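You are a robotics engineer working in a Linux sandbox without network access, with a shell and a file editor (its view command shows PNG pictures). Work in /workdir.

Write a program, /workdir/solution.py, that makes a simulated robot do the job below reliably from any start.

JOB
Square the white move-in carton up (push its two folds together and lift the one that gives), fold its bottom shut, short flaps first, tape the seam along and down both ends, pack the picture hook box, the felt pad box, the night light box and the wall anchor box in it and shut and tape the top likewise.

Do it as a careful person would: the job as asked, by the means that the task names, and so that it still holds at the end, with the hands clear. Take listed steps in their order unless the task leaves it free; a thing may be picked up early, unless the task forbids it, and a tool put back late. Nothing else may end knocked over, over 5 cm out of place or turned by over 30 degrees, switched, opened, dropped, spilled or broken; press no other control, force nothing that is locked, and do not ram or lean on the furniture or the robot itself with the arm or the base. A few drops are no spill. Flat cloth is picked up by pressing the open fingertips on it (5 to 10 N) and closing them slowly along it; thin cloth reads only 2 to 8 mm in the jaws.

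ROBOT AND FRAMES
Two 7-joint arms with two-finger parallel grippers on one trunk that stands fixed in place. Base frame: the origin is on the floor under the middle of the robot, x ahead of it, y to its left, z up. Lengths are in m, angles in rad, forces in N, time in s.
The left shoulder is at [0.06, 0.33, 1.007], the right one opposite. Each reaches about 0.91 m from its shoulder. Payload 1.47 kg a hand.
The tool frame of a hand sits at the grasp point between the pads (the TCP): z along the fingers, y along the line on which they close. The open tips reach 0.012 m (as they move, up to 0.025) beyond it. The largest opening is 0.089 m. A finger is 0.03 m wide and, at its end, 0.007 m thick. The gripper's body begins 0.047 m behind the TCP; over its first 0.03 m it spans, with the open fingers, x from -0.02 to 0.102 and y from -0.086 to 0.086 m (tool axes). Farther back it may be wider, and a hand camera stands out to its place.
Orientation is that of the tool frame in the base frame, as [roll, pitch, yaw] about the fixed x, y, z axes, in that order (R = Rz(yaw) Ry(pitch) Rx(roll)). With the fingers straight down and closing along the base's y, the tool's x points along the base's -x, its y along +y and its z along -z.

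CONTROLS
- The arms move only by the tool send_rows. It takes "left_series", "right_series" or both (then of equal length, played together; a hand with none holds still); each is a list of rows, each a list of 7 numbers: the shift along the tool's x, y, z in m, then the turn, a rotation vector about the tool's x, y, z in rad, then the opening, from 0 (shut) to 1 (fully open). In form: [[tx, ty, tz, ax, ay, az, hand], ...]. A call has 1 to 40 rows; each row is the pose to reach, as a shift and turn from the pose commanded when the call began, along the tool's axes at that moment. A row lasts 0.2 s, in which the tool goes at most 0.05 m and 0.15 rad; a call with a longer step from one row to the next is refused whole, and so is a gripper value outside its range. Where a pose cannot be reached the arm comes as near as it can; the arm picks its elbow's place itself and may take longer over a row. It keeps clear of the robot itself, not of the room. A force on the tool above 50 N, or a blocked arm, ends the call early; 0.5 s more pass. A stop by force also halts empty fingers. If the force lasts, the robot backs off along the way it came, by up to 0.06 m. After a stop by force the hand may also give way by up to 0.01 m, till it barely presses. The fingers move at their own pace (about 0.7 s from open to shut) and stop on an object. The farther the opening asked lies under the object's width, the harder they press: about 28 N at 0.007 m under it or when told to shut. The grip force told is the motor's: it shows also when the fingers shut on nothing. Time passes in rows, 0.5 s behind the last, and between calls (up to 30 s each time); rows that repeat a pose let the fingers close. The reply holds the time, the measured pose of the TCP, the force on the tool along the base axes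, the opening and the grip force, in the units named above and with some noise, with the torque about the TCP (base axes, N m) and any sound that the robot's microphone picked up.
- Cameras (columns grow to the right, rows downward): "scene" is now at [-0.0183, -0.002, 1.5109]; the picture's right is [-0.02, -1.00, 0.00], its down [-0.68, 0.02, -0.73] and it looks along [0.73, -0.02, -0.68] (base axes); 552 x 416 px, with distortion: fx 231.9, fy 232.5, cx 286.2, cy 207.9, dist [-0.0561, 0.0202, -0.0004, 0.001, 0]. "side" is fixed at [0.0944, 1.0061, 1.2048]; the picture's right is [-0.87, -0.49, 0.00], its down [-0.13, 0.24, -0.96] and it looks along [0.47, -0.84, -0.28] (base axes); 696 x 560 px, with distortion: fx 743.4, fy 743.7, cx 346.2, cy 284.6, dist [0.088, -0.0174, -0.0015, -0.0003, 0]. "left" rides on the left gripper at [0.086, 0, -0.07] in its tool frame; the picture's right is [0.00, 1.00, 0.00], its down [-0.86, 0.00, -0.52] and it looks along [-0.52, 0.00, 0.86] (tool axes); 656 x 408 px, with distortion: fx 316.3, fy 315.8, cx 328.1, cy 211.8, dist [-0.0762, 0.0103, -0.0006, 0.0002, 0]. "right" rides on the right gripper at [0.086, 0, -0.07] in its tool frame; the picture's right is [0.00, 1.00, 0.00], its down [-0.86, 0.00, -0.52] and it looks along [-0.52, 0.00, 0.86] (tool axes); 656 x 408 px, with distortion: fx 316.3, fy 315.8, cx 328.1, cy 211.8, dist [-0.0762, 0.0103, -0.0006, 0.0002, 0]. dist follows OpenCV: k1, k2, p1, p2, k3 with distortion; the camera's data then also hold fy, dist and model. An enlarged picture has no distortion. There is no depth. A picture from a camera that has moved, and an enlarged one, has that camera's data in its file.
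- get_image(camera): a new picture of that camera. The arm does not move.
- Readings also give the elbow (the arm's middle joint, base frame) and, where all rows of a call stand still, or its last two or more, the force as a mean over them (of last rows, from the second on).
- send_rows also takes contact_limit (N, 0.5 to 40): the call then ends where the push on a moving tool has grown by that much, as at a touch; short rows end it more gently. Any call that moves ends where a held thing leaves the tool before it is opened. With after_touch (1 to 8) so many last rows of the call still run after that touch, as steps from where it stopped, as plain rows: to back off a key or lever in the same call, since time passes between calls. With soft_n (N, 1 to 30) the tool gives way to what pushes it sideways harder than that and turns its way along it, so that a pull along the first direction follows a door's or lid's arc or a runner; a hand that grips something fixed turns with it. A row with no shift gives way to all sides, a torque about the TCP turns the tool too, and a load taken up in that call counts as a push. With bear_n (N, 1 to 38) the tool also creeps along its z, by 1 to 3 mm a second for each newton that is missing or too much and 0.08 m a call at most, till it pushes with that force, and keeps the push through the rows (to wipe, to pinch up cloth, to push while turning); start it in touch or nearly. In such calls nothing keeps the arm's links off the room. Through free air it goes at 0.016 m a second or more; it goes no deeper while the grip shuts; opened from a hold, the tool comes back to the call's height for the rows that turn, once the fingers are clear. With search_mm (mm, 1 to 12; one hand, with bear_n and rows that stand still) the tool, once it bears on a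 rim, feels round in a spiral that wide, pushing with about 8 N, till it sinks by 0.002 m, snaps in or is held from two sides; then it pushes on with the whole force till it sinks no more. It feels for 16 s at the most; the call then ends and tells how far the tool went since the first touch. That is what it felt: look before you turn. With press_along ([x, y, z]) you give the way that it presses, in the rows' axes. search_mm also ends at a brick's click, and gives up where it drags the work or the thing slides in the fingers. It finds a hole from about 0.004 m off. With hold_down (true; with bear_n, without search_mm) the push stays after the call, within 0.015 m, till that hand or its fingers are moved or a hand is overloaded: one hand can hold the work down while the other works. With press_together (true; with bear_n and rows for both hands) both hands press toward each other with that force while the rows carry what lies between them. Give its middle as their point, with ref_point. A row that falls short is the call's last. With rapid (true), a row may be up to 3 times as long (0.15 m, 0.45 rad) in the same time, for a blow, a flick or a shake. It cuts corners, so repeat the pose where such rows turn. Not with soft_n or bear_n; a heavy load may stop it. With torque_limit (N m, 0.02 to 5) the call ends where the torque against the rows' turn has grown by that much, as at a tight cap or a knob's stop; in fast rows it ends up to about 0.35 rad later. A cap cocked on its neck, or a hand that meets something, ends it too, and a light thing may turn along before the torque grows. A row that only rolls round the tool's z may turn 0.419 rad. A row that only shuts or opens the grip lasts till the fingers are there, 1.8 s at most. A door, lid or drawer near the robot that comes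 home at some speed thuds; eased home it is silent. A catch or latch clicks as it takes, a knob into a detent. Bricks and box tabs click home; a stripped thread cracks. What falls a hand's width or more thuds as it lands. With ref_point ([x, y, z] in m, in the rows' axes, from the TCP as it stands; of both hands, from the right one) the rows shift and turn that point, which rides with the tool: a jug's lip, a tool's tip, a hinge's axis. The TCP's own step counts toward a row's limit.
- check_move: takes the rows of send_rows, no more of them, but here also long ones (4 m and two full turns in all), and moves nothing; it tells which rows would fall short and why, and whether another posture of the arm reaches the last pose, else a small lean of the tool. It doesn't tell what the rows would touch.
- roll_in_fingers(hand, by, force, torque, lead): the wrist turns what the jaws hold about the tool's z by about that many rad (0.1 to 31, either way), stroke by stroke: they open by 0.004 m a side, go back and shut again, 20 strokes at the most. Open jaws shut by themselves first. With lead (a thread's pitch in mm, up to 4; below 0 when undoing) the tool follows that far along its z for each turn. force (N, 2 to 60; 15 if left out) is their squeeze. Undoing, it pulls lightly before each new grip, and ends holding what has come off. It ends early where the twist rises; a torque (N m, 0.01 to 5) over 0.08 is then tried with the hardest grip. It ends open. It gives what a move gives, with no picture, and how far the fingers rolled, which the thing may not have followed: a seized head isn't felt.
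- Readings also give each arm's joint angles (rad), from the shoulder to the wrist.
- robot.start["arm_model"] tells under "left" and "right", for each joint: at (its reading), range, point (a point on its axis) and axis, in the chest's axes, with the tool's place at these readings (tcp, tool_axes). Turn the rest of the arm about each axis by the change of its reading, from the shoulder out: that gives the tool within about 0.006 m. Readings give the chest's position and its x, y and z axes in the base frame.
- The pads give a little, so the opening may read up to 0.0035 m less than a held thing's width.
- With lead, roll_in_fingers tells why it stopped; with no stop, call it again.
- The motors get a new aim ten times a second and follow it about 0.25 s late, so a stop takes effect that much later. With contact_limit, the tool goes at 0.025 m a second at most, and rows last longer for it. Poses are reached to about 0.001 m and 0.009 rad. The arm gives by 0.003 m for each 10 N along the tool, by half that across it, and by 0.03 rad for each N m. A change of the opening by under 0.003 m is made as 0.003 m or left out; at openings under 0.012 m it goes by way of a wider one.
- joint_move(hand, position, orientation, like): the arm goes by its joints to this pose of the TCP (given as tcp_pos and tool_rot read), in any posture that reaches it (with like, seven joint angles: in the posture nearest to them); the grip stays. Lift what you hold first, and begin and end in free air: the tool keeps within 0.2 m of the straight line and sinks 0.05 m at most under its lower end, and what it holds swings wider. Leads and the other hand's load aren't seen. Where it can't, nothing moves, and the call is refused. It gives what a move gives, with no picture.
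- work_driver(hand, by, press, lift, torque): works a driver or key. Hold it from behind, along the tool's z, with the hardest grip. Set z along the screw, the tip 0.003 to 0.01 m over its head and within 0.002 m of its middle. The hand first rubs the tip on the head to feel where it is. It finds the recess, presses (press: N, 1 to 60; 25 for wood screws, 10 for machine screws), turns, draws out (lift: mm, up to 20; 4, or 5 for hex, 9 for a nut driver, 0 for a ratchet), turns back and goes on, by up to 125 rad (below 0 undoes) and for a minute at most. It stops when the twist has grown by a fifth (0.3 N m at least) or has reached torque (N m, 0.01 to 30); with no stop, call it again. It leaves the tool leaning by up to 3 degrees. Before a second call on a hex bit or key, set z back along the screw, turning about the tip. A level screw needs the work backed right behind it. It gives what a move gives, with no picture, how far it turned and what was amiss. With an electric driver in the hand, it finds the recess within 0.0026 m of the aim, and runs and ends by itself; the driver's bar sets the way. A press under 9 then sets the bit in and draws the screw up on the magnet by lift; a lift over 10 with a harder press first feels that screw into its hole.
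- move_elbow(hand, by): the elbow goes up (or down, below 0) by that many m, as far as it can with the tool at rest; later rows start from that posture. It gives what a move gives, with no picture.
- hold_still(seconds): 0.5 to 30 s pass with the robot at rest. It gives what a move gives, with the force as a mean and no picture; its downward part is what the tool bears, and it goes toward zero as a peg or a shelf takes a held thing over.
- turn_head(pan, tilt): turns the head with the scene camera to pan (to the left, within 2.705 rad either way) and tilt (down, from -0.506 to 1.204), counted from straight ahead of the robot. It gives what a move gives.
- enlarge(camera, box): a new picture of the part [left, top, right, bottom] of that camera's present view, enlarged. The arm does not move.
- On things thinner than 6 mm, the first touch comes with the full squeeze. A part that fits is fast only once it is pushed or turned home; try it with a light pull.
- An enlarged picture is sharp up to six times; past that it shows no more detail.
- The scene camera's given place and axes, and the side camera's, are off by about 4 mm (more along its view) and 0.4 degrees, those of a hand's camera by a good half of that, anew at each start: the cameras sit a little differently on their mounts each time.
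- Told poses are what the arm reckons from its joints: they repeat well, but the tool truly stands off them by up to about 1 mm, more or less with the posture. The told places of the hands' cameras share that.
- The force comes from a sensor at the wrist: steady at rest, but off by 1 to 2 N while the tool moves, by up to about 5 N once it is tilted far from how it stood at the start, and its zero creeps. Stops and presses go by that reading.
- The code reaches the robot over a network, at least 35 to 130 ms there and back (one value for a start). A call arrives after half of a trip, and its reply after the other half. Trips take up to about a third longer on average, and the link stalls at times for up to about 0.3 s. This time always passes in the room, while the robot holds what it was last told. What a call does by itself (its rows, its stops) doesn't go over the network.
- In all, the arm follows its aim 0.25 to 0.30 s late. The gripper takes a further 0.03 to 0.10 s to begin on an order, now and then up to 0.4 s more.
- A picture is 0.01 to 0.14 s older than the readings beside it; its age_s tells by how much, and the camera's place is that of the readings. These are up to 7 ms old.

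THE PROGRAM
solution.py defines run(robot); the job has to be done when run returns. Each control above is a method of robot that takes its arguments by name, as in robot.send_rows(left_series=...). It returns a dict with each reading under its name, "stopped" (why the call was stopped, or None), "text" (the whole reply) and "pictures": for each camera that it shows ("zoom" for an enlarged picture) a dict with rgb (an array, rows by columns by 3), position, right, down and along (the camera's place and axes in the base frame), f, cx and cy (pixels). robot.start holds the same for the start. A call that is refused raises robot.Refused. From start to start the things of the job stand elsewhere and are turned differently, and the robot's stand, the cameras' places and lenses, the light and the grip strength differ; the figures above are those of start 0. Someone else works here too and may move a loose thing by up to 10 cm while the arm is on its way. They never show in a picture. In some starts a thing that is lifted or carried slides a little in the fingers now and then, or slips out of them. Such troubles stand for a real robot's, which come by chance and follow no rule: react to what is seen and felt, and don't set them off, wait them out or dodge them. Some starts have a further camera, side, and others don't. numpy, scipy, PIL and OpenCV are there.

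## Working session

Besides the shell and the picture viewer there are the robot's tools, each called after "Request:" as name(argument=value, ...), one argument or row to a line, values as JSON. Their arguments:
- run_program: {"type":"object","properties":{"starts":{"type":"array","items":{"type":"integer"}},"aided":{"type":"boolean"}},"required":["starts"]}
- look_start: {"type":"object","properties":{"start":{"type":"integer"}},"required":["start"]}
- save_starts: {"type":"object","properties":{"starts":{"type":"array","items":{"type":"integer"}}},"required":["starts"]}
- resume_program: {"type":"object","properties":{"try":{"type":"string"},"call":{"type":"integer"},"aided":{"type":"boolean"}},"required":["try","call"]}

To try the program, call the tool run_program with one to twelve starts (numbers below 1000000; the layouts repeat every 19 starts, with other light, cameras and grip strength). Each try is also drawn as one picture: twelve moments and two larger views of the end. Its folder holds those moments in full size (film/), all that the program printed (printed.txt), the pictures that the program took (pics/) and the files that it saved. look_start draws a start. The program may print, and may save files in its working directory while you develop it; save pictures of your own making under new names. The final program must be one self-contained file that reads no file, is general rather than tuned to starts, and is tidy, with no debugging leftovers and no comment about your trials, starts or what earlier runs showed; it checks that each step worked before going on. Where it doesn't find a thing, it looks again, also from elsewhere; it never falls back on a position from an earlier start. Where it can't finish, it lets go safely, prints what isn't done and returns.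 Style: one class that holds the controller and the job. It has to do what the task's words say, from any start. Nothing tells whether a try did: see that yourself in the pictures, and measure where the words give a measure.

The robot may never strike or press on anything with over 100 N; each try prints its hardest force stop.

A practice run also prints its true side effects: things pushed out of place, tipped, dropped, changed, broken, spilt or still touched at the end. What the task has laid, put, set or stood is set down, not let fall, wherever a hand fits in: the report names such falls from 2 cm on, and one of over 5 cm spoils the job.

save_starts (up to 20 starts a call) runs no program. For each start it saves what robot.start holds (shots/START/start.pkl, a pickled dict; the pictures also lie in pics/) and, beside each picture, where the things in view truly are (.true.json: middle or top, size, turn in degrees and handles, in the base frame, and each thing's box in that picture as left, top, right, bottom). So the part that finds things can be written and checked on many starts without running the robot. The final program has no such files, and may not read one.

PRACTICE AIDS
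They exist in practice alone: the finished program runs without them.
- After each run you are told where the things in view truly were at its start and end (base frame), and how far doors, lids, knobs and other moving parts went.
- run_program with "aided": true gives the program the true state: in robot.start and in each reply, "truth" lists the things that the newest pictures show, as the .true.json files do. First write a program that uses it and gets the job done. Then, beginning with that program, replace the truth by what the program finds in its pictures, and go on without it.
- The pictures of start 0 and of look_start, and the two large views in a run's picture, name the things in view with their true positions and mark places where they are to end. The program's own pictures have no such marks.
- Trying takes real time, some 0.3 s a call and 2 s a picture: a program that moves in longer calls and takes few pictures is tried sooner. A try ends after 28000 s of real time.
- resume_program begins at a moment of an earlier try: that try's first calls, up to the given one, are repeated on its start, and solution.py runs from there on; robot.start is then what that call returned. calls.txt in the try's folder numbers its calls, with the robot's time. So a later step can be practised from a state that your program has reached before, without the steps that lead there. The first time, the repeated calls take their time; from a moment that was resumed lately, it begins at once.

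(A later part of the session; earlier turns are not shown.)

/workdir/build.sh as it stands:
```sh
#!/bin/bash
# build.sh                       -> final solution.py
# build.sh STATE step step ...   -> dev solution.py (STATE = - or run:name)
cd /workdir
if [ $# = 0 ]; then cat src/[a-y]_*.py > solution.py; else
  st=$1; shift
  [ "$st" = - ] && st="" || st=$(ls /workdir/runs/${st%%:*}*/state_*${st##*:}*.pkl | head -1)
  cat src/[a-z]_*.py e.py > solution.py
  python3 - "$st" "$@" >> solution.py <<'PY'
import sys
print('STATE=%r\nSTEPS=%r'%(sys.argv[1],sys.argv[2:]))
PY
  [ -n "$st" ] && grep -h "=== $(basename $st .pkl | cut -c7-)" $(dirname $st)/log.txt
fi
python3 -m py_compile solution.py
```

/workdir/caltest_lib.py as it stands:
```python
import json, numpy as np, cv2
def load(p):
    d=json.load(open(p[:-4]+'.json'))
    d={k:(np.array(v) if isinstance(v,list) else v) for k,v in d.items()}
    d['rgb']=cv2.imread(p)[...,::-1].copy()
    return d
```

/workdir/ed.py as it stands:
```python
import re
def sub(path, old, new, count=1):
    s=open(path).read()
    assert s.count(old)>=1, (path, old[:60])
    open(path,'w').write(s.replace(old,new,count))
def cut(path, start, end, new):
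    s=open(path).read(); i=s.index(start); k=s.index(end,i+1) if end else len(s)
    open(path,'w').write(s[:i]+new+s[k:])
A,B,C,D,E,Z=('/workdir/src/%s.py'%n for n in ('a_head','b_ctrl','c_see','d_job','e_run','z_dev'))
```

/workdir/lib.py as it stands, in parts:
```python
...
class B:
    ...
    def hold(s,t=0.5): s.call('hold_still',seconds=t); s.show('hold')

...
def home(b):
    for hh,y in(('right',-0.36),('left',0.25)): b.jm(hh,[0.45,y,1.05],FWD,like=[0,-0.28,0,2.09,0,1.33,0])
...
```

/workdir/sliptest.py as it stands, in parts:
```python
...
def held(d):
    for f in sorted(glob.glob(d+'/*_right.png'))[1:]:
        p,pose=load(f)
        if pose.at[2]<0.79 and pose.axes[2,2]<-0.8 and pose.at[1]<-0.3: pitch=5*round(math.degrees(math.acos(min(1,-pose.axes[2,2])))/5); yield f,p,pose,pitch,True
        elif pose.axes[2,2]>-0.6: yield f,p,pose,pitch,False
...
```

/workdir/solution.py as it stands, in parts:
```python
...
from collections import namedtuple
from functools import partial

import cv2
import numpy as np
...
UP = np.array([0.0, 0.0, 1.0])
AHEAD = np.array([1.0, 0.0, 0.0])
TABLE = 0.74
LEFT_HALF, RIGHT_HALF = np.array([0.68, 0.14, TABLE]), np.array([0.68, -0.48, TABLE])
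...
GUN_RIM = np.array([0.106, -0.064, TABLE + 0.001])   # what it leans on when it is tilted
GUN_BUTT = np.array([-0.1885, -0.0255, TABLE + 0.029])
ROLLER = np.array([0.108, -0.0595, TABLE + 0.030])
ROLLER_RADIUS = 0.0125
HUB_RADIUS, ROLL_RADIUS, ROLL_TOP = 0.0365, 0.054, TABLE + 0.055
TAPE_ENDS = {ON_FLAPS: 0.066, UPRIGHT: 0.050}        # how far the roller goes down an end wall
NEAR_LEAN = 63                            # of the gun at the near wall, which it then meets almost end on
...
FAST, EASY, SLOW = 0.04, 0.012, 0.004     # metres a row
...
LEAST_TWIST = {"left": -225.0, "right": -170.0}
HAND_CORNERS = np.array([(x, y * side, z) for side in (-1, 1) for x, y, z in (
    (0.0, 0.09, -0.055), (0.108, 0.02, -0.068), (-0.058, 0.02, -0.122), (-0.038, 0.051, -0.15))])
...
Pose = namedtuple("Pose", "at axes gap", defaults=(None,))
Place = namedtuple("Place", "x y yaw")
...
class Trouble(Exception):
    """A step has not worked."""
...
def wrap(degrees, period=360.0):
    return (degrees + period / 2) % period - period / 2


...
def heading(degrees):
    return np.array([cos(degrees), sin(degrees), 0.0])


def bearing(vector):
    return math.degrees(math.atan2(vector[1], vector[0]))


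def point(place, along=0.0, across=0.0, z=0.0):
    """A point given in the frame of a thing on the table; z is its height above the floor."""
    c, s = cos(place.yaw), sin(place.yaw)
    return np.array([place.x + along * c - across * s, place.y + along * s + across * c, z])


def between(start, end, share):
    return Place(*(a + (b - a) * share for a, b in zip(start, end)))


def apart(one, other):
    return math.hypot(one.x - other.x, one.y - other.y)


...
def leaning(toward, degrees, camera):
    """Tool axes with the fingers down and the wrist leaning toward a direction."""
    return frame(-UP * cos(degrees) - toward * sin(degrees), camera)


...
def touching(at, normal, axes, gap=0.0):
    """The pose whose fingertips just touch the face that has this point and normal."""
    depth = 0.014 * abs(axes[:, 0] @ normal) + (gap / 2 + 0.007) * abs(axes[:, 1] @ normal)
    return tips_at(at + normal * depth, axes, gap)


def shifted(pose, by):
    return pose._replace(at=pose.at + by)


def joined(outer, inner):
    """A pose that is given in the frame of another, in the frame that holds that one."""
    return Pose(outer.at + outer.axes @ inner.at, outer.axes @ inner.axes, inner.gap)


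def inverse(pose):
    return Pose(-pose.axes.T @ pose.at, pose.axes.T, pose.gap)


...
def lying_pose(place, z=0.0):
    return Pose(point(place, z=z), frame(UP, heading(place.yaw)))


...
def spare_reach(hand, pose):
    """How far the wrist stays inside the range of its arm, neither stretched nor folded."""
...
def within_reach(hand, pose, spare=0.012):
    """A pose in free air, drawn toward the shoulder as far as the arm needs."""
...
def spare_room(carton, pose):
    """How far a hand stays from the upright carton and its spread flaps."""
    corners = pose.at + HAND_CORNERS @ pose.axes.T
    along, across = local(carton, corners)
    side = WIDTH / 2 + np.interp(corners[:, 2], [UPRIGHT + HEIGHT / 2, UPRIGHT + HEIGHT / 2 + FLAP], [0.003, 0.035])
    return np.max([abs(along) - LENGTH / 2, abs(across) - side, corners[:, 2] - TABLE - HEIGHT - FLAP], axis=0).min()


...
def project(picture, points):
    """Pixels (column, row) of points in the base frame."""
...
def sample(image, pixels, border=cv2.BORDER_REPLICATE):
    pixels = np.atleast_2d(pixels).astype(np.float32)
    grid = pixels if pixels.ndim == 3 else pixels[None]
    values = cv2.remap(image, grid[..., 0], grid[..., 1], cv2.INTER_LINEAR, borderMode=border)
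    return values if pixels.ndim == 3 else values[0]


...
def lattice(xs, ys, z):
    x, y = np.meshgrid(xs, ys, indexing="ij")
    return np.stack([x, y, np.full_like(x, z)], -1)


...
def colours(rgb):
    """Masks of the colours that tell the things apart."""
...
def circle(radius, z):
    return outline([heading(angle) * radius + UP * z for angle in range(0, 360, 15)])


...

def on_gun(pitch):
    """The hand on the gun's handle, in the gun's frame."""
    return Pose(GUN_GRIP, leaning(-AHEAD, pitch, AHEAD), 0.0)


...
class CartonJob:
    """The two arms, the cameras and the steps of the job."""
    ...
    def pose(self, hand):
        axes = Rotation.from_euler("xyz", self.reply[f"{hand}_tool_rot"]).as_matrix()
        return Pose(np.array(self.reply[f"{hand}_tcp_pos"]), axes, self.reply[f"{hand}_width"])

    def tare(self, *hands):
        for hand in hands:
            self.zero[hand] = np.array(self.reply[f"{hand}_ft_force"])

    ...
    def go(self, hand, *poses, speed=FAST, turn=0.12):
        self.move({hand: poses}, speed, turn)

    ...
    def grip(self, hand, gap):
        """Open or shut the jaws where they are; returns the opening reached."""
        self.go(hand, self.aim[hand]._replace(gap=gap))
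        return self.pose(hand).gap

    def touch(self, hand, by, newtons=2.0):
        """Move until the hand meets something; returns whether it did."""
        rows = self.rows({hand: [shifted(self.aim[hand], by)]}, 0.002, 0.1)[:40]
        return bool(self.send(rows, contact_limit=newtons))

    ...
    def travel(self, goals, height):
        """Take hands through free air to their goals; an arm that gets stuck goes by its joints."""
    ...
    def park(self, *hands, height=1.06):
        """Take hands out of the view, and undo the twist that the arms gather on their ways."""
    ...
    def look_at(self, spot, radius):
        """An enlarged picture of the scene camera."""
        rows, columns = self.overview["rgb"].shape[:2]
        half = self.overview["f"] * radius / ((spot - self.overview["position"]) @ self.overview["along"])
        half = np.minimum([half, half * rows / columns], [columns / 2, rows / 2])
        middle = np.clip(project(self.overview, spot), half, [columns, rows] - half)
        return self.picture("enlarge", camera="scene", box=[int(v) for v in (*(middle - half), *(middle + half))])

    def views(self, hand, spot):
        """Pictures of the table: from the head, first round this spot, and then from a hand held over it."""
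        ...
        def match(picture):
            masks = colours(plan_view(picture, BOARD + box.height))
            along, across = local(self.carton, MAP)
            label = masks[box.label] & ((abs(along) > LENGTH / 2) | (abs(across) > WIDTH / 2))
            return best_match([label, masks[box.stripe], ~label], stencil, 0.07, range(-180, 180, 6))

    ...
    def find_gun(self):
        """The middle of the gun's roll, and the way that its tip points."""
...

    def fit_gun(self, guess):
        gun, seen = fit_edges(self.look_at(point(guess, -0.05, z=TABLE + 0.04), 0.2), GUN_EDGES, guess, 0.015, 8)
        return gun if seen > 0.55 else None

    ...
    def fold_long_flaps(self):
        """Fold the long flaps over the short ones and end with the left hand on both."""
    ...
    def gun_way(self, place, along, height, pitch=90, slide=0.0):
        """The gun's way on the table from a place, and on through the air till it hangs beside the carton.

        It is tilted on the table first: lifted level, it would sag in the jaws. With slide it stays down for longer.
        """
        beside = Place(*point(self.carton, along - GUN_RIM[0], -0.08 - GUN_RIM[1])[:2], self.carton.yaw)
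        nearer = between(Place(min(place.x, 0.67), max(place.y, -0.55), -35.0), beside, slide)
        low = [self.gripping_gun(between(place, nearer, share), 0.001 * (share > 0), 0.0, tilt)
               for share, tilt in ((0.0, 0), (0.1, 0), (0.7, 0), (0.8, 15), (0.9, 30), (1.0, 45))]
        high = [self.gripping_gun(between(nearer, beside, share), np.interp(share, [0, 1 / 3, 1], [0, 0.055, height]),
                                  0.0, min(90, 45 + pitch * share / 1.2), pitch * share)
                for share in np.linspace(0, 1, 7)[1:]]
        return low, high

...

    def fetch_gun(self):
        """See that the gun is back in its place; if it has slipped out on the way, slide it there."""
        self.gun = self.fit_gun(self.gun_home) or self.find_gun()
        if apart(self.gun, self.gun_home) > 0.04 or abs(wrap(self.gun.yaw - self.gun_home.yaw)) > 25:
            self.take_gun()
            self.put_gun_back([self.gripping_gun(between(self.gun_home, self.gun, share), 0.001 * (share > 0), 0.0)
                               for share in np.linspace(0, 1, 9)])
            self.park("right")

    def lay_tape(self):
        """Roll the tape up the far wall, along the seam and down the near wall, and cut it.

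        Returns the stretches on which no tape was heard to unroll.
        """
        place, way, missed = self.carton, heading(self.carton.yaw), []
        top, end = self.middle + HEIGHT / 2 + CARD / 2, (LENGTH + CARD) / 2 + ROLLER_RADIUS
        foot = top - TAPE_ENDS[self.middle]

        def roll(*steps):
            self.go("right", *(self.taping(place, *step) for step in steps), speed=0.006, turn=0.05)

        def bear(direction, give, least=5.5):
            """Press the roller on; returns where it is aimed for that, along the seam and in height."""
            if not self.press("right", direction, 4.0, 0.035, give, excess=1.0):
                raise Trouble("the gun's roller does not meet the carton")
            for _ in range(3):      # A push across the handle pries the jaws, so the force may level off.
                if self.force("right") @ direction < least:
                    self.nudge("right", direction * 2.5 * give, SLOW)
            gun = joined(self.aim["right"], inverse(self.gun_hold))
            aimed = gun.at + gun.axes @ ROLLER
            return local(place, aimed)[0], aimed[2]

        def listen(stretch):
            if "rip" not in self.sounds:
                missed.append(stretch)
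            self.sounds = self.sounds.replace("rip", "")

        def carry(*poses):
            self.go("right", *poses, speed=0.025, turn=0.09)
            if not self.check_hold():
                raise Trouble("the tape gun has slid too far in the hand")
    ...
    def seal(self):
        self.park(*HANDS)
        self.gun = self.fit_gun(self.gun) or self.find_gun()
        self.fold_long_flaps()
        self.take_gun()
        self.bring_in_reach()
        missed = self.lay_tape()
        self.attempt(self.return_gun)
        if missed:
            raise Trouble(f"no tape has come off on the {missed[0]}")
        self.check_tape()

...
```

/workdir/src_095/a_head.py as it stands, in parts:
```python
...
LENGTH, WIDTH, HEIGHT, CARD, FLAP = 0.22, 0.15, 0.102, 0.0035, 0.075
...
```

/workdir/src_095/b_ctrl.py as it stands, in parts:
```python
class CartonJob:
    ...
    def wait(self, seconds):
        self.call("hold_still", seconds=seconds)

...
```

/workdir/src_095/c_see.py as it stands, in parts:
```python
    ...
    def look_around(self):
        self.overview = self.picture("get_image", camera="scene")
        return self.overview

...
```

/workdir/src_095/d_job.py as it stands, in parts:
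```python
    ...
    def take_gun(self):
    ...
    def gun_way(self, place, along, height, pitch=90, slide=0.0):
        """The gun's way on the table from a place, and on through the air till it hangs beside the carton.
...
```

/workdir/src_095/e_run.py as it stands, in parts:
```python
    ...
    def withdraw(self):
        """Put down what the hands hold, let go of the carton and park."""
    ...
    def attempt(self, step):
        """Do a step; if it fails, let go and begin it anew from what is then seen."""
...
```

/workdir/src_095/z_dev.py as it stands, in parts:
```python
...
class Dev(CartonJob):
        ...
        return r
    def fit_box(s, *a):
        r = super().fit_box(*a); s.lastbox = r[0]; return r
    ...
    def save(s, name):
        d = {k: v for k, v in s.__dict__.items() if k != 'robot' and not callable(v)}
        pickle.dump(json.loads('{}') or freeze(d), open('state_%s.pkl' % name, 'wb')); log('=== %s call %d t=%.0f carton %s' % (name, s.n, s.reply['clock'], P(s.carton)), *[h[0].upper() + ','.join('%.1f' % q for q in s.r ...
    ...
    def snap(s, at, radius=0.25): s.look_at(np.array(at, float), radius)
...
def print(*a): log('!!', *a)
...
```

View /workdir/v/a.png

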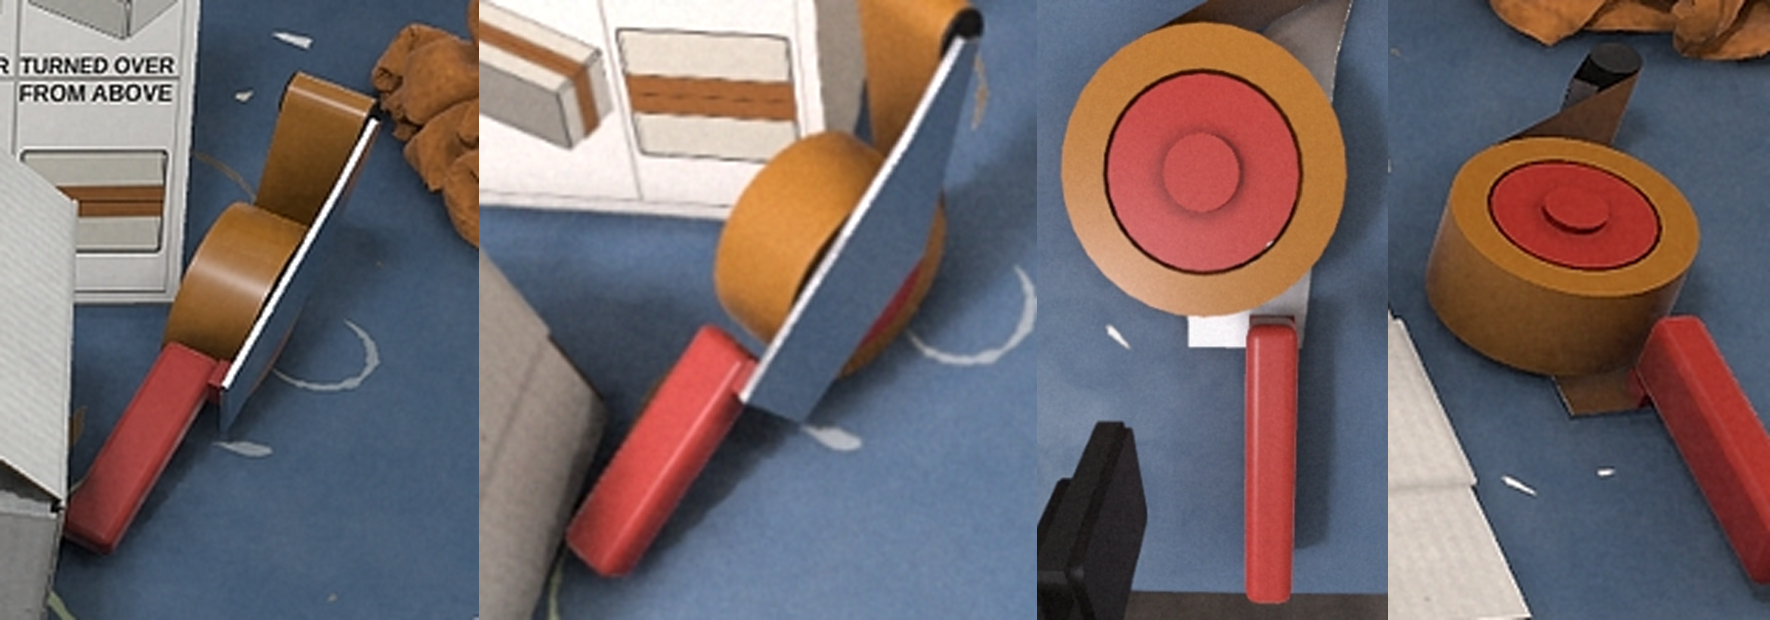

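```bash
cd /workdir; python3 - <<'E'
from ed import *
sub(A,'''TAPE_ENDS = {''','''# How it comes to rest after a fall, and to where it is then tipped: rolled about its handle, with its tip raised.
ON_PLATE = (0, 0)
GUN_RESTS = {ON_PLATE: ON_PLATE, (90, 7): (38, 3), (180, 4): (260, 0), (270, 21): (332, 6)}
TAPE_ENDS = {''')
sub(A,'''def on_gun(pitch):''','''SPOKES = np.array([heading(angle) for angle in range(0, 360, 20)])
HANDLE_FACES = np.array([(0.0, 1.0, 0.0), (0.0, -1.0, 0.0), UP, -UP])
GUN_SKIN = {        # points and their normals
    "orange": np.array([(ROLL_RADIUS * way + (TABLE + z) * UP, way) for way in SPOKES for z in (0.015, 0.045)]
                       + [(0.045 * way + ROLL_TOP * UP, UP) for way in SPOKES]),
    "red": np.array([(GUN_BUTT + along * AHEAD + face * [0, 0.012, 0.017], face)
                     for face in HANDLE_FACES for along in np.linspace(0.006, 0.12, 10)]
                    + [(0.025 * way + ROLL_TOP * UP, UP) for way in SPOKES[::2]])}
GUN_HULL = np.array([*(ROLL_RADIUS * way + z * UP for way in SPOKES for z in (TABLE + 0.005, ROLL_TOP)),
                     *(GUN_BUTT + (0, y, z) for y in (-0.012, 0.012) for z in (-0.017, 0.017)),
                     *(ROLLER + (0, -ROLLER_RADIUS, z) for z in (-0.025, 0.025)), GUN_RIM])


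def resting(roll, pitch):
    """The gun on the table with its roll over the origin, turned by these angles."""
    turn = Rotation.from_euler("xy", [roll, -pitch], degrees=True).as_matrix()
    x, y, _ = turn @ UP * ROLLER[2]
    return Pose(np.array([-x, -y, TABLE - (GUN_HULL @ turn[2]).min()]), turn)


def match_gun(picture, guess, shift, turn, step):
    """The rest and the place at which the gun's colours match the picture best, and the share that does."""
    blur = 0.4 * step * picture["f"] / np.linalg.norm(point(guess, z=TABLE) - picture["position"])
    masks = {name: cv2.GaussianBlur(np.float32(mask), (0, 0), blur) for name, mask in colours(picture["rgb"]).items()}
    span = np.arange(-shift, shift + step / 2, step)
    offsets, best = lattice(span, span, 0.0).reshape(-1, 1, 3), (-1.0, ON_PLATE, guess)
    for rest in GUN_RESTS:
        for yaw in guess.yaw + np.arange(-turn, turn, 600 * step):
            gun, shares = joined(lying_pose(guess._replace(yaw=yaw)), resting(*rest)), []
            for name, skin in GUN_SKIN.items():
                points, normals = gun.at + skin[:, 0] @ gun.axes.T, skin[:, 1] @ gun.axes.T
                facing = ((picture["position"] - points) * normals).sum(1)
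                shown = sample(masks[name], project(picture, points[facing > 0] + offsets), cv2.BORDER_CONSTANT)
                shares.append(np.average(shown, 1, facing[facing > 0]))
            score = np.sqrt(np.prod(shares, axis=0))
            if score.max() > best[0]:
                best = (score.max(), rest, Place(*(point(guess) + offsets[score.argmax(), 0])[:2], yaw))
    return best


def over_handle(rest, along, pitch, turn):
    """The hand on the handle of the fallen gun, leaning toward its butt, in the frame of its place."""
    gun = resting(*rest)
    spot = gun.at + gun.axes @ (GUN_BUTT + along * AHEAD)
    spot[2] = max(TABLE + 0.005, spot[2] - 0.018)
    return touching(spot, UP, leaning(-AHEAD, pitch, heading(turn)), 0.03)._replace(gap=0.0)


def on_gun(pitch):''')
sub(C,'''    def fit_gun(self, guess):''','''    def find_fallen_gun(self):
        """How the gun rests and where, whichever side it has fallen on."""
        for view in self.views("right", RIGHT_HALF):
            score, _, rough = match_gun(view, Place(0.7, -0.42, 0.0), 0.35, 180, 0.014)
            if score > 0.35:
                picture = self.look_at(point(rough, -0.04, z=TABLE + 0.04), 0.22)
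                score, rest, place = max((match_gun(picture, rough._replace(yaw=rough.yaw + turn), 0.04, 12, 0.004)
                                          for turn in (-20, 0, 20)), key=lambda match: match[0])
                if score > 0.55:
                    return rest, place
        raise Trouble("the tape gun is not to be seen")

    def fit_gun(self, guess):''')
cut(D,'''    def fetch_gun(self):''','''    def lay_tape(self):''','''    def fetch_gun(self):
        """See that the gun lies in its place; if it has slipped out of the hand, bring it back there."""
        for _ in range(7):
            self.gun = self.fit_gun(self.gun_home)
            if self.gun:
                return
            rest, place = self.find_fallen_gun()
            self.gun = self.fit_gun(place) if rest == ON_PLATE else None
            if self.gun and apart(place, self.gun_home) < 0.04 and abs(wrap(place.yaw - self.gun_home.yaw)) < 25:
                return
            self.shift_gun(rest, self.gun or place)
        raise Trouble("the tape gun does not get back to its place")

    def way_home(self, rest, place, hold):
        """The hand's way with the fallen gun: into the open, round, and then home or over toward its plate.

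        It ends early where the arm would not reach or the hand would meet the table.
        """
        def twist(yaw):
            return (yaw + bearing(hold.axes[:, 0]) - LEAST_TWIST["right"]) % 360

        clearing = gun_clearing(self.gun_home)
        place = place._replace(yaw=clearing.yaw + twist(place.yaw) - twist(clearing.yaw))
        stops = [place, clearing._replace(yaw=place.yaw), clearing] + [self.gun_home] * (rest == ON_PLATE)
        guns = [joined(lying_pose(between(start, end, share), 0.001), resting(*rest))
                for start, end in zip(stops, stops[1:]) for share in np.linspace(0, 1, 9)]
        guns += [joined(lying_pose(stops[-1]), resting(*angles)) for angles in np.linspace(rest, GUN_RESTS[rest], 7)]
        poses = (joined(gun, joined(inverse(resting(*rest)), hold)) for gun in guns)
        return list(takewhile(lambda pose: spare_reach("right", pose) > 0.004
                              and pose.at[2] + (HAND_CORNERS @ pose.axes[2]).min() > TABLE - 0.012, poses))

    def shift_gun(self, rest, place):
        """Take the fallen gun by its handle, clear of the carton, and as far toward its place as that hold allows."""
        def merit(way):
            return min(spare_room(self.carton, way[0]), 0.0) + 0.001 * len(way) if way else -np.inf

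        way = max((self.way_home(rest, place, over_handle(rest, *hold)) for hold in HANDLE_HOLDS), key=merit)
        if not way:
            raise Trouble("the tape gun lies out of reach")
        self.travel({"right": shifted(way[0], -0.15 * way[0].axes[:, 2])._replace(gap=0.06)}, 1.03)
        self.go("right", within_reach("right", shifted(way[0], -0.05 * way[0].axes[:, 2]))._replace(gap=0.06),
                speed=EASY)
        self.tare("right")
        if not self.touch("right", way[0].at - self.aim["right"].at, 4.0) and self.grip("right", 0.0) > 0.015:
            self.go("right", *way, speed=EASY, turn=0.07)
        self.grip("right", self.pose("right").gap + 0.016)
        self.go("right", within_reach("right", shifted(self.aim["right"], -0.05 * self.aim["right"].axes[:, 2])),
                speed=EASY)
        self.park("right")

''')
sub(D,'''        nearer = between(Place(min(place.x, 0.67), max(place.y, -0.55), -35.0), beside, slide)
''','''        nearer = between(gun_clearing(place), beside, slide)
''')
sub(A,'''def on_gun(pitch):''','''def gun_clearing(home):
    """A free place by the gun's home where the hand has the reach to tilt it."""
    return Place(min(home.x, 0.67), max(home.y, -0.55), -35.0)


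def on_gun(pitch):''')
sub(A,'''TAPE_ENDS = {''','''HANDLE_HOLDS = ((0.08, 20, 0), (0.09, 0, 180), (0.08, 35, 0), (0.08, -15, 180), (0.03, 20, 0), (0.03, 0, 180),
                (0.03, -30, 180), (0.08, 50, 0), (0.03, 50, 0))      # from the butt, lean toward it, camera's heading
TAPE_ENDS = {''')
sub(A,'''from functools import partial
''','''from functools import partial
from itertools import takewhile
''')
sub(D,'''        self.gun = self.fit_gun(self.gun) or self.find_gun()
        self.fold_long_flaps()''','''        if self.gun_home:
            self.fetch_gun()
        else:
            self.gun = self.fit_gun(self.gun) or self.find_gun()
        self.fold_long_flaps()''')
E
./build.sh; cat > gt.py <<'E'
import time, glob
from solution import *
from caltest_lib import *
def draw(p,rest,pl):
    im=np.ascontiguousarray(p['rgb']).copy(); g=joined(lying_pose(pl),resting(*rest))
    for n,sk in GUN_SKIN.items():
        pts=g.at+sk[:,0]@g.axes.T; f=((p['position']-pts)*(sk[:,1]@g.axes.T)).sum(1)>0
        for u in project(p,pts[f]): cv2.circle(im,(int(u[0]),int(u[1])),2,(0,255,0) if n=='red' else (0,0,255),-1)
    return im
if __name__=='__main__':
    out=[]
    for f in ('keep/f140/174_zoom.png','keep/f140/177_zoom.png','keep/f140/179_right.png','keep/f140/175_scene.png','keep/cal/141_zoom.png','keep/f140/155_right.png'):
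        p=load(f); t=time.time(); r=match_gun(p,Place(0.7,-0.42,0),0.35,180,0.014); t1=time.time()
        q=max((match_gun(p,r[2]._replace(yaw=r[2].yaw+k),0.04,12,0.004) for k in (-20,0,20)),key=lambda m:m[0])
        print(f,'%.2f'%r[0],r[1],np.round(r[2],3),'|','%.2f'%q[0],q[1],np.round(q[2],3),'%.1fs %.1fs'%(t1-t,time.time()-t1))
        out.append(cv2.resize(draw(p,q[1],q[2]),(552,416)))
    cv2.imwrite('v/a.png',np.vstack([np.hstack(out[:3]),np.hstack(out[3:])])[...,::-1])
    j=CartonJob.__new__(CartonJob); j.gun_home=Place(0.68,-0.58,0); j.carton=Place(0.62,-0.17,-14)
    for rest in GUN_RESTS:
        print(rest,'roll z %.3f'%(joined(resting(*rest),Pose(ROLLER[2]*UP,np.eye(3))).at[2]-TABLE),[len(j.way_home(rest,gun_clearing(j.gun_home),over_handle(rest,*h))) for h in HANDLE_HOLDS])
        w=j.way_home(rest,gun_clearing(j.gun_home),over_handle(rest,*HANDLE_HOLDS[0])); print('   ',[ (round(p.at[2]-TABLE,3),round(p.at[2]+(HAND_CORNERS@p.axes[2]).min()-TABLE,3),round(float(spare_reach('right',p)),3)) for p in w[-7::2]])
E
python3 -W ignore gt.py
```

```text
keep/f140/174_zoom.png 0.73 (270, 21) [  0.77   -0.392 -45.6  ] | 0.81 (270, 21) [  0.77   -0.396 -45.6  ] 0.8s 0.1s
keep/f140/177_zoom.png 0.72 (270, 21) [  0.77   -0.392 -45.6  ] | 0.81 (270, 21) [  0.762  -0.388 -45.6  ] 0.8s 0.1s
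keep/f140/179_right.png 0.77 (270, 21) [  0.756  -0.378 -45.6  ] | 0.93 (270, 21) [  0.768  -0.378 -43.2  ] 0.9s 0.2s
keep/f140/175_scene.png 0.62 (270, 21) [  0.77   -0.392 -45.6  ] | 0.76 (270, 21) [  0.766  -0.388 -45.6  ] 1.0s 0.1s
keep/cal/141_zoom.png 0.77 (0, 0) [ 0.756 -0.518 -3.6  ] | 0.92 (0, 0) [ 0.752 -0.522 -1.2  ] 0.8s 0.2sTraceback (most recent call last):
  File "/workdir/gt.py", line 14, in <module>
    q=max((match_gun(p,r[2]._replace(yaw=r[2].yaw+k),0.04,12,0.004) for k in (-20,0,20)),key=lambda m:m[0])
  File "/workdir/gt.py", line 14, in <genexpr>
    q=max((match_gun(p,r[2]._replace(yaw=r[2].yaw+k),0.04,12,0.004) for k in (-20,0,20)),key=lambda m:m[0])
           ~~~~~~~~~^^^^^^^^^^^^^^^^^^^^^^^^^^^^^^^^^^^^^^^^^^^^^^^
  File "/workdir/solution.py", line 392, in match_gun
    shown = sample(masks[name], project(picture, points[facing > 0] + offsets), cv2.BORDER_CONSTANT)
  File "/workdir/solution.py", line 262, in sample
    values = cv2.remap(image, grid[..., 0], grid[..., 1], cv2.INTER_LINEAR, borderMode=border)
cv2.error: OpenCV(4.12.0) /io/opencv/modules/imgproc/src/imgwarp.cpp:1703: error: (-215:Assertion failed) !_map1.empty() in function 'remap'
```

View /workdir/v/a.png

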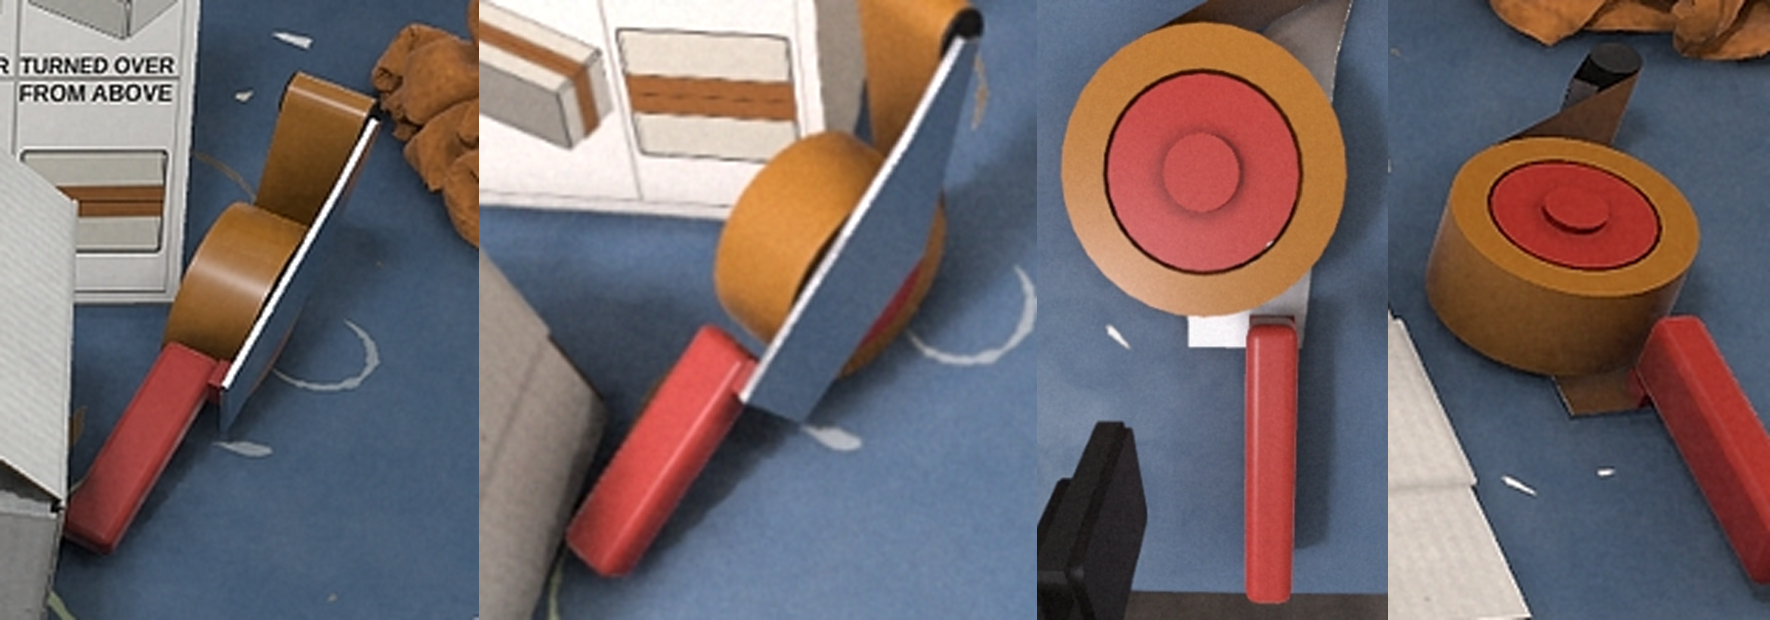

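```bash
cd /workdir; python3 - <<'E'
from ed import *
sub(A,'''                facing = ((picture["position"] - points) * normals).sum(1)
                shown = sample(masks[name], project(picture, points[facing > 0] + offsets), cv2.BORDER_CONSTANT)
                shares.append(np.average(shown, 1, facing[facing > 0]))
''','''                facing = np.maximum(((picture["position"] - points) * normals).sum(1), 1e-6)
                shown = sample(masks[name], project(picture, points + offsets), cv2.BORDER_CONSTANT)
                shares.append(np.average(shown, 1, facing))
''')
sub(A,'''                       + [(0.045 * way + ROLL_TOP * UP, UP) for way in SPOKES]),''','''                       + [(0.045 * way + ROLL_TOP * UP, UP) for way in SPOKES]
                       + [(0.045 * way + (TABLE + 0.005) * UP, -UP) for way in SPOKES[2:8]]),''')
E
./build.sh; python3 -W ignore gt.py
```

```text
keep/f140/174_zoom.png 0.69 (270, 21) [  0.77   -0.392 -45.6  ] | 0.76 (270, 21) [  0.77   -0.396 -45.6  ] 2.0s 0.2s
keep/f140/177_zoom.png 0.68 (270, 21) [  0.77   -0.392 -45.6  ] | 0.76 (270, 21) [  0.766  -0.384 -43.2  ] 2.0s 0.2s
keep/f140/179_right.png 0.70 (270, 21) [  0.756  -0.378 -45.6  ] | 0.85 (270, 21) [  0.764  -0.378 -43.2  ] 2.7s 0.2s
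keep/f140/175_scene.png 0.60 (270, 21) [  0.784  -0.392 -37.2  ] | 0.72 (270, 21) [  0.768  -0.388 -44.4  ] 2.6s 0.2s
keep/cal/141_zoom.png 0.77 (0, 0) [ 0.756 -0.518 -3.6  ] | 0.92 (0, 0) [ 0.752 -0.522 -1.2  ] 2.2s 0.2s
keep/f140/155_right.png 0.72 (0, 0) [ 0.616 -0.518 -3.6  ] | 0.89 (0, 0) [ 0.624 -0.518 -1.2  ] 2.6s 0.3s
(0, 0) roll z 0.029 [34, 34, 34, 34, 34, 34, 34, 34, 34]
    [(np.float64(0.038), np.float64(0.09), 0.216), (np.float64(0.038), np.float64(0.09), 0.216), (np.float64(0.038), np.float64(0.09), 0.216), (np.float64(0.038), np.float64(0.09), 0.216)]
(90, 7) roll z 0.060 [25, 25, 25, 24, 25, 25, 24, 25, 25]
    [(np.float64(0.033), np.float64(0.085), 0.255), (np.float64(0.041), np.float64(0.064), 0.225), (np.float64(0.045), np.float64(0.037), 0.187), (np.float64(0.043), np.float64(0.005), 0.146)]
(180, 4) roll z 0.029 [25, 25, 25, 25, 25, 25, 25, 25, 25]
    [(np.float64(0.033), np.float64(0.085), 0.249), (np.float64(0.063), np.float64(0.07), 0.244), (np.float64(0.083), np.float64(0.042), 0.244), (np.float64(0.084), np.float64(0.004), 0.25)]
(270, 21) roll z 0.055 [25, 25, 25, 25, 25, 25, 25, 25, 25]
    [(np.float64(0.05), np.float64(0.102), 0.258), (np.float64(0.062), np.float64(0.081), 0.256), (np.float64(0.063), np.float64(0.045), 0.241), (np.float64(0.053), np.float64(-0.0), 0.201)]
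```

View /workdir/v/a.png

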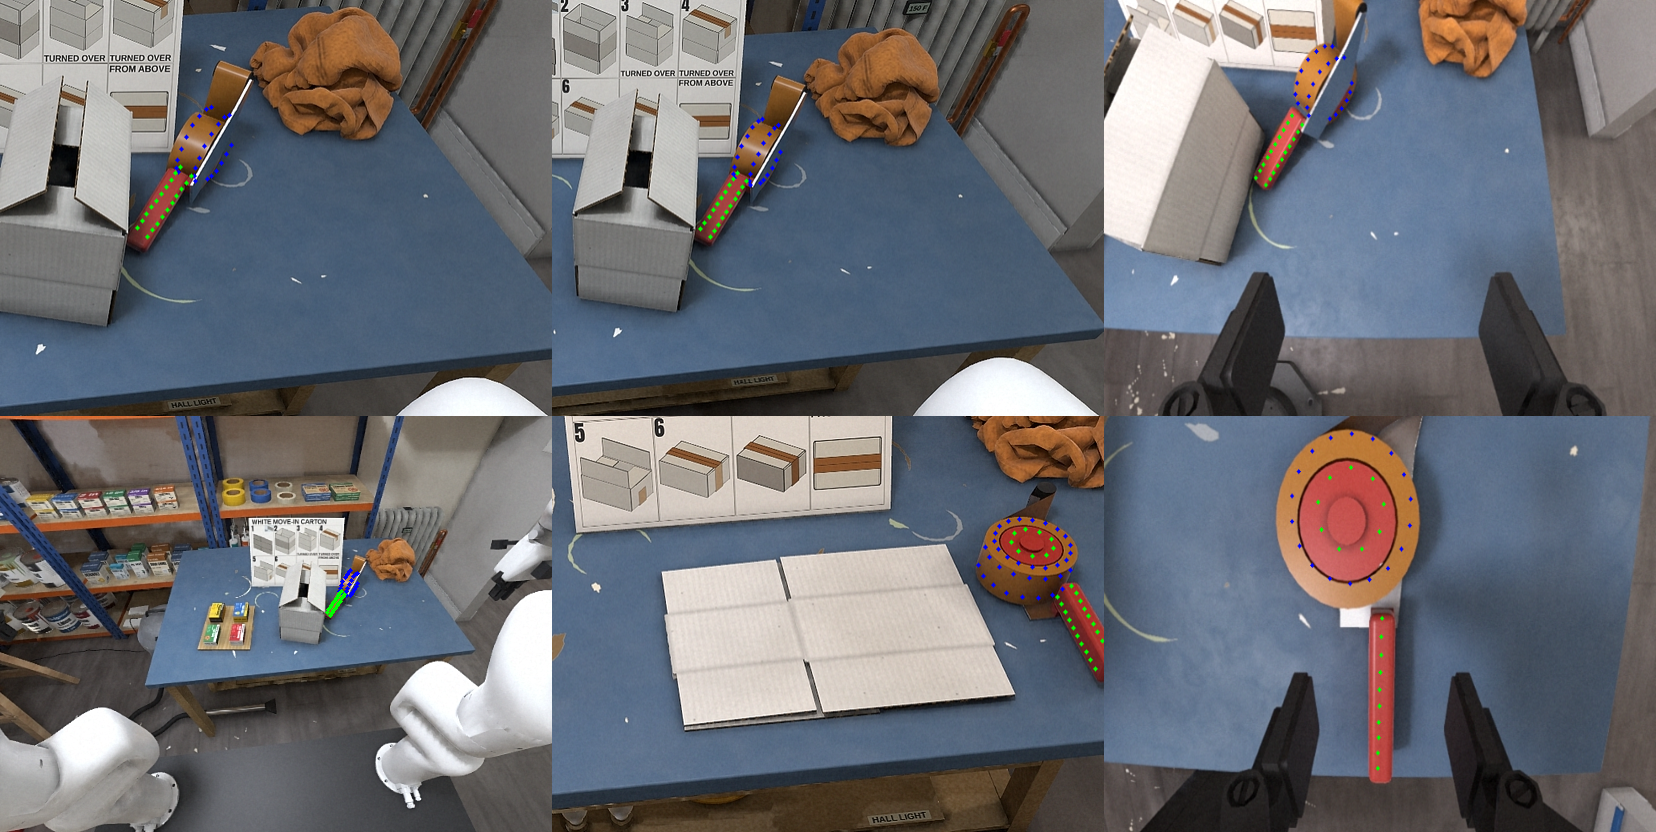

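```bash
cd /workdir; cat >> e.py <<'E'
def gun_truth(j,tag):
    j.look_around(); g=j.cur.get('red tape gun'); c=j.cur.get('C',{})
    log('  note',tag,g and (g['centre'],g.get('yaw'),g.get('tilt'),g['handles'][0]),'carton',c.get('centre'),c.get('yaw'))
def drops(j,*cases):
    for back,share in cases:
        j.take_gun()
        low,high=j.gun_way(j.gun_home,-0.17,j.middle+HEIGHT/2-TAPE_ENDS[j.middle]-TABLE,72,0.4) if back else j.gun_way(j.gun,0.144,0.055)
        k=int(share); j.go('right',*low,*high[:(k+3 if back else k)],speed=0.025,turn=0.09); j.held['right']=None
        rest=(high[:k+3][::-1][1:]+low[::-1])[:4] if back else high[k:]+[high[-1]]
        try: j.go('right',rest[0],*(p._replace(gap=0.034) for p in rest[1:3] or rest),speed=0.025,turn=0.09)
        except Trouble as t: log('  note',t)
        j.wait(2); j.withdraw(); gun_truth(j,'DROPPED %s'%((back,share),)); j.snap((0.68,-0.38,0.78),0.36); j.save('drop%d'%j.n)
        j.attempt(j.fetch_gun); gun_truth(j,'FETCHED')
E
python3 - <<'E'
from ed import *
sub(Z,'''    def fit_box(s, *a):''','''    def find_fallen_gun(s):
        r = super().find_fallen_gun(); g = s.T.get('red tape gun'); log('  note fallen', r[0], P(r[1]), g and (g['centre'], g.get('yaw'), g.get('tilt'), 'handle off %s' % np.round(1000 * (np.array(g['handles'][0]) - joined(joined(lying_pose(r[1]), resting(*r[0])), Pose(np.array([-0.129, -0.0255, 0.769]), np.eye(3))).at)))); return r
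    def fit_box(s, *a):''')
E
./build.sh - '0:6' 'drops(j,(0,1),(0,3),(0,2),(1,1),(0,4),(1,3),(0,5))'; cat l.sh
```

```text
#!/bin/bash
# l.sh [run-number] : log of a run (N= tail lines, G= grep, A=1 all lines, S=start regex)
d=$(ls -d /workdir/runs/${1:-}* | sort | tail -1); echo $d
sed -n "/${S:-.}/,\$p" $d/log.txt | grep -E "${G:-.}" | ( [ -n "$A" ] && cat || grep -vE '^[0-9]+ ([LR][-0-9.,]+ F-?[01]\.[0-9],-?[01]\.[0-9],-?[01]\.[0-9] )*\| $' ) | sed -E 's/stopped in row ([0-9]+) \((.).* hand\): the held thing left.*measured one/LEFT-TOOL \2/' | cut -c1-${W:-230} | tail -${N:-100}
```

Request:
run_program(
  starts=[140],
  aided=true,
)

```text
start 140: the program ran to its end; ended at 420 s after 177 calls; force stops 0; side effects: mk gun on the floor; picture: runs/096_start140/film.png
truly, at the start (base frame, m): white move-in carton middle [0.632, -0.18, 0.742], turned -96.0 degrees; picture hook box middle [0.693, 0.198, 0.766], turned 173.0 degrees; white move-in carton inside top [0.588, -0.175, 0.818], turned -96.0 degrees; felt pad box middle [0.577, 0.211, 0.763], turned 173.0 degrees; night light box middle [0.681, 0.099, 0.768], turned 173.0 degrees; wall anchor box middle [0.566, 0.112, 0.765], turned 173.0 degrees; spares board middle [0.629, 0.155, 0.744], turned 173.0 degrees; white move-in carton front bottom flap middle [0.544, -0.171, 0.742], turned to 0.0 degrees (shut 90.0, open 0.0); white move-in carton back bottom flap middle [0.529, -0.32, 0.751], turned to 0.0 degrees (shut 90.0, open 0.0); white move-in carton left bottom flap middle [0.551, -0.136, 0.748], turned to 0.0 degrees (shut 90.0, open 0.0); white move-in carton right bottom flap middle [0.53, -0.355, 0.744], turned to -0.0 degrees (shut 90.0, open 0.0); white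 move-in carton back wall middle [0.618, -0.329, 0.751], turned to 178.0 degrees (shut 90.0, open 0.0); white move-in carton left wall middle [0.636, -0.145, 0.748], turned to 2.0 degrees (shut 90.0, open 0.0); white move-in carton right wall middle [0.614, -0.364, 0.744], turned to 2.0 degrees (shut 90.0, open 0.0)
truly, at the end (base frame, m): white move-in carton middle [0.609, -0.189, 0.866], turned -18.0 degrees; picture hook box middle [0.693, 0.198, 0.766], turned 173.0 degrees; white move-in carton inside top [0.633, -0.116, 0.911], turned -18.0 degrees; felt pad box middle [0.577, 0.211, 0.763], turned 173.0 degrees; night light box middle [0.681, 0.099, 0.768], turned 173.0 degrees; wall anchor box middle [0.566, 0.112, 0.765], turned 173.0 degrees
truly, parts that move: white move-in carton front bottom flap turns from 90 (shut) to 0 (open) degrees: 0 at the start, 0 to 0.1 on the way, 0.1 at the end; white move-in carton back bottom flap turns from 90 (shut) to 0 (open) degrees: 0 at the start, -1.5 to 0 on the way, -1.5 at the end; white move-in carton left bottom flap turns from 90 (shut) to 0 (open) degrees: 0 at the start, 0 to 155.7 on the way, 94.3 at the end; white move-in carton right bottom flap turns from 90 (shut) to 0 (open) degrees: -0 at the start, -0 to 149.1 on the way, 90.1 at the end; white move-in carton back wall turns from 90 (shut) to 0 (open) degrees: 178 at the start, 45 to 178 on the way, 92.5 at the end; white move-in carton left wall turns from 90 (shut) to 0 (open) degrees: 2 at the start, 2 to 135 on the way, 87.5 at the end; white move-in carton right wall turns from 90 (shut) to 0 (open) degrees: 2 at the start, 2 to 135 on the way, 87.5 at the end; white move-in carton back top flap turns from 90 (shut) to 0 (open) degrees: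 0 at the start, 0 to 1.5 on the way, 1.3 at the end
```

```bash
cd /workdir; d=$(ls -d runs/* | tail -1); echo $d; sed -n '/=== x6/,$p' $d/log.txt | grep -E 'note|!!|===|where' | cut -c1-220
```

```text
runs/096_start140
=== x6 call 95 t=238 carton (0.6230,-0.1465,-15.2) L0.3,0.4,0.6,1.5,-0.4,1.0,-2.4 R-0.2,0.5,0.6,1.3,-0.3,1.1,0.7
  note pitch 0 grip 27.9
  where
=== trouble104 call 104 t=260 carton (0.6230,-0.1465,-15.2) L0.3,0.4,0.6,1.5,-0.4,1.0,-2.4 R-1.1,0.8,0.7,1.7,1.1,1.4,0.4
  note DROPPED (0, 1) ([0.623, -0.487, 0.767], 156.0, 176, [0.702, -0.54, 0.761]) carton [0.603, -0.22, 0.866] -16.0
=== drop115 call 115 t=280 carton (0.6230,-0.1465,-15.2) L-0.7,-0.1,-0.0,1.8,-0.0,1.4,-0.8 R-0.8,-0.1,0.0,1.8,-0.0,1.4,-0.8
  note fallen (90, 7) (0.8520,-0.6240,-31.2) ([0.623, -0.487, 0.767], 156.0, 176, 'handle off [-44.  18.   2.]')
!! Trouble: the tape gun is not to be seen
  where attempt:1838 fetch_gun:1646 find_fallen_gun:1950 find_fallen_gun:889
=== trouble136 call 136 t=333 carton (0.6230,-0.1465,-15.2) L-0.7,-0.1,-0.0,1.8,-0.0,1.4,-0.8 R-0.7,-0.1,-0.1,1.8,-0.0,1.4,-0.8
!! Trouble: the tape gun is not to be seen
  where attempt:1838 fetch_gun:1646 find_fallen_gun:1950 find_fallen_gun:889
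=== trouble144 call 144 t=350 carton (0.6230,-0.1465,-15.2) L-0.7,-0.1,-0.0,1.8,-0.0,1.4,-0.8 R-0.7,-0.1,-0.1,1.8,-0.0,1.4,-0.8
!! Trouble: the tape gun is not to be seen
  where attempt:1838 fetch_gun:1646 find_fallen_gun:1950 find_fallen_gun:889
=== trouble152 call 152 t=366 carton (0.6230,-0.1465,-15.2) L-0.7,-0.1,-0.0,1.8,-0.0,1.4,-0.8 R-0.7,-0.1,-0.1,1.8,-0.0,1.4,-0.8
!! Trouble: the tape gun is not to be seen
  where attempt:1838 fetch_gun:1646 find_fallen_gun:1950 find_fallen_gun:889
=== trouble160 call 160 t=384 carton (0.6230,-0.1465,-15.2) L-0.7,-0.1,-0.0,1.8,-0.0,1.4,-0.8 R-0.7,-0.1,-0.0,1.8,0.0,1.4,-0.8
!! Trouble: the tape gun is not to be seen
  where attempt:1838 fetch_gun:1646 find_fallen_gun:1950 find_fallen_gun:889
=== trouble168 call 168 t=401 carton (0.6230,-0.1465,-15.2) L-0.7,-0.1,-0.0,1.8,-0.0,1.4,-0.8 R-0.7,-0.1,-0.0,1.8,-0.0,1.4,-0.8
!! Trouble: the tape gun is not to be seen
  where attempt:1838 fetch_gun:1646 find_fallen_gun:1950 find_fallen_gun:889
=== trouble176 call 176 t=418 carton (0.6230,-0.1465,-15.2) L-0.7,-0.1,-0.0,1.8,-0.0,1.4,-0.8 R-0.7,-0.1,-0.0,1.8,0.0,1.4,-0.8
=== fail call 176 t=418 carton (0.6230,-0.1465,-15.2) L-0.7,-0.1,-0.0,1.8,-0.0,1.4,-0.8 R-0.7,-0.1,-0.0,1.8,0.0,1.4,-0.8
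```

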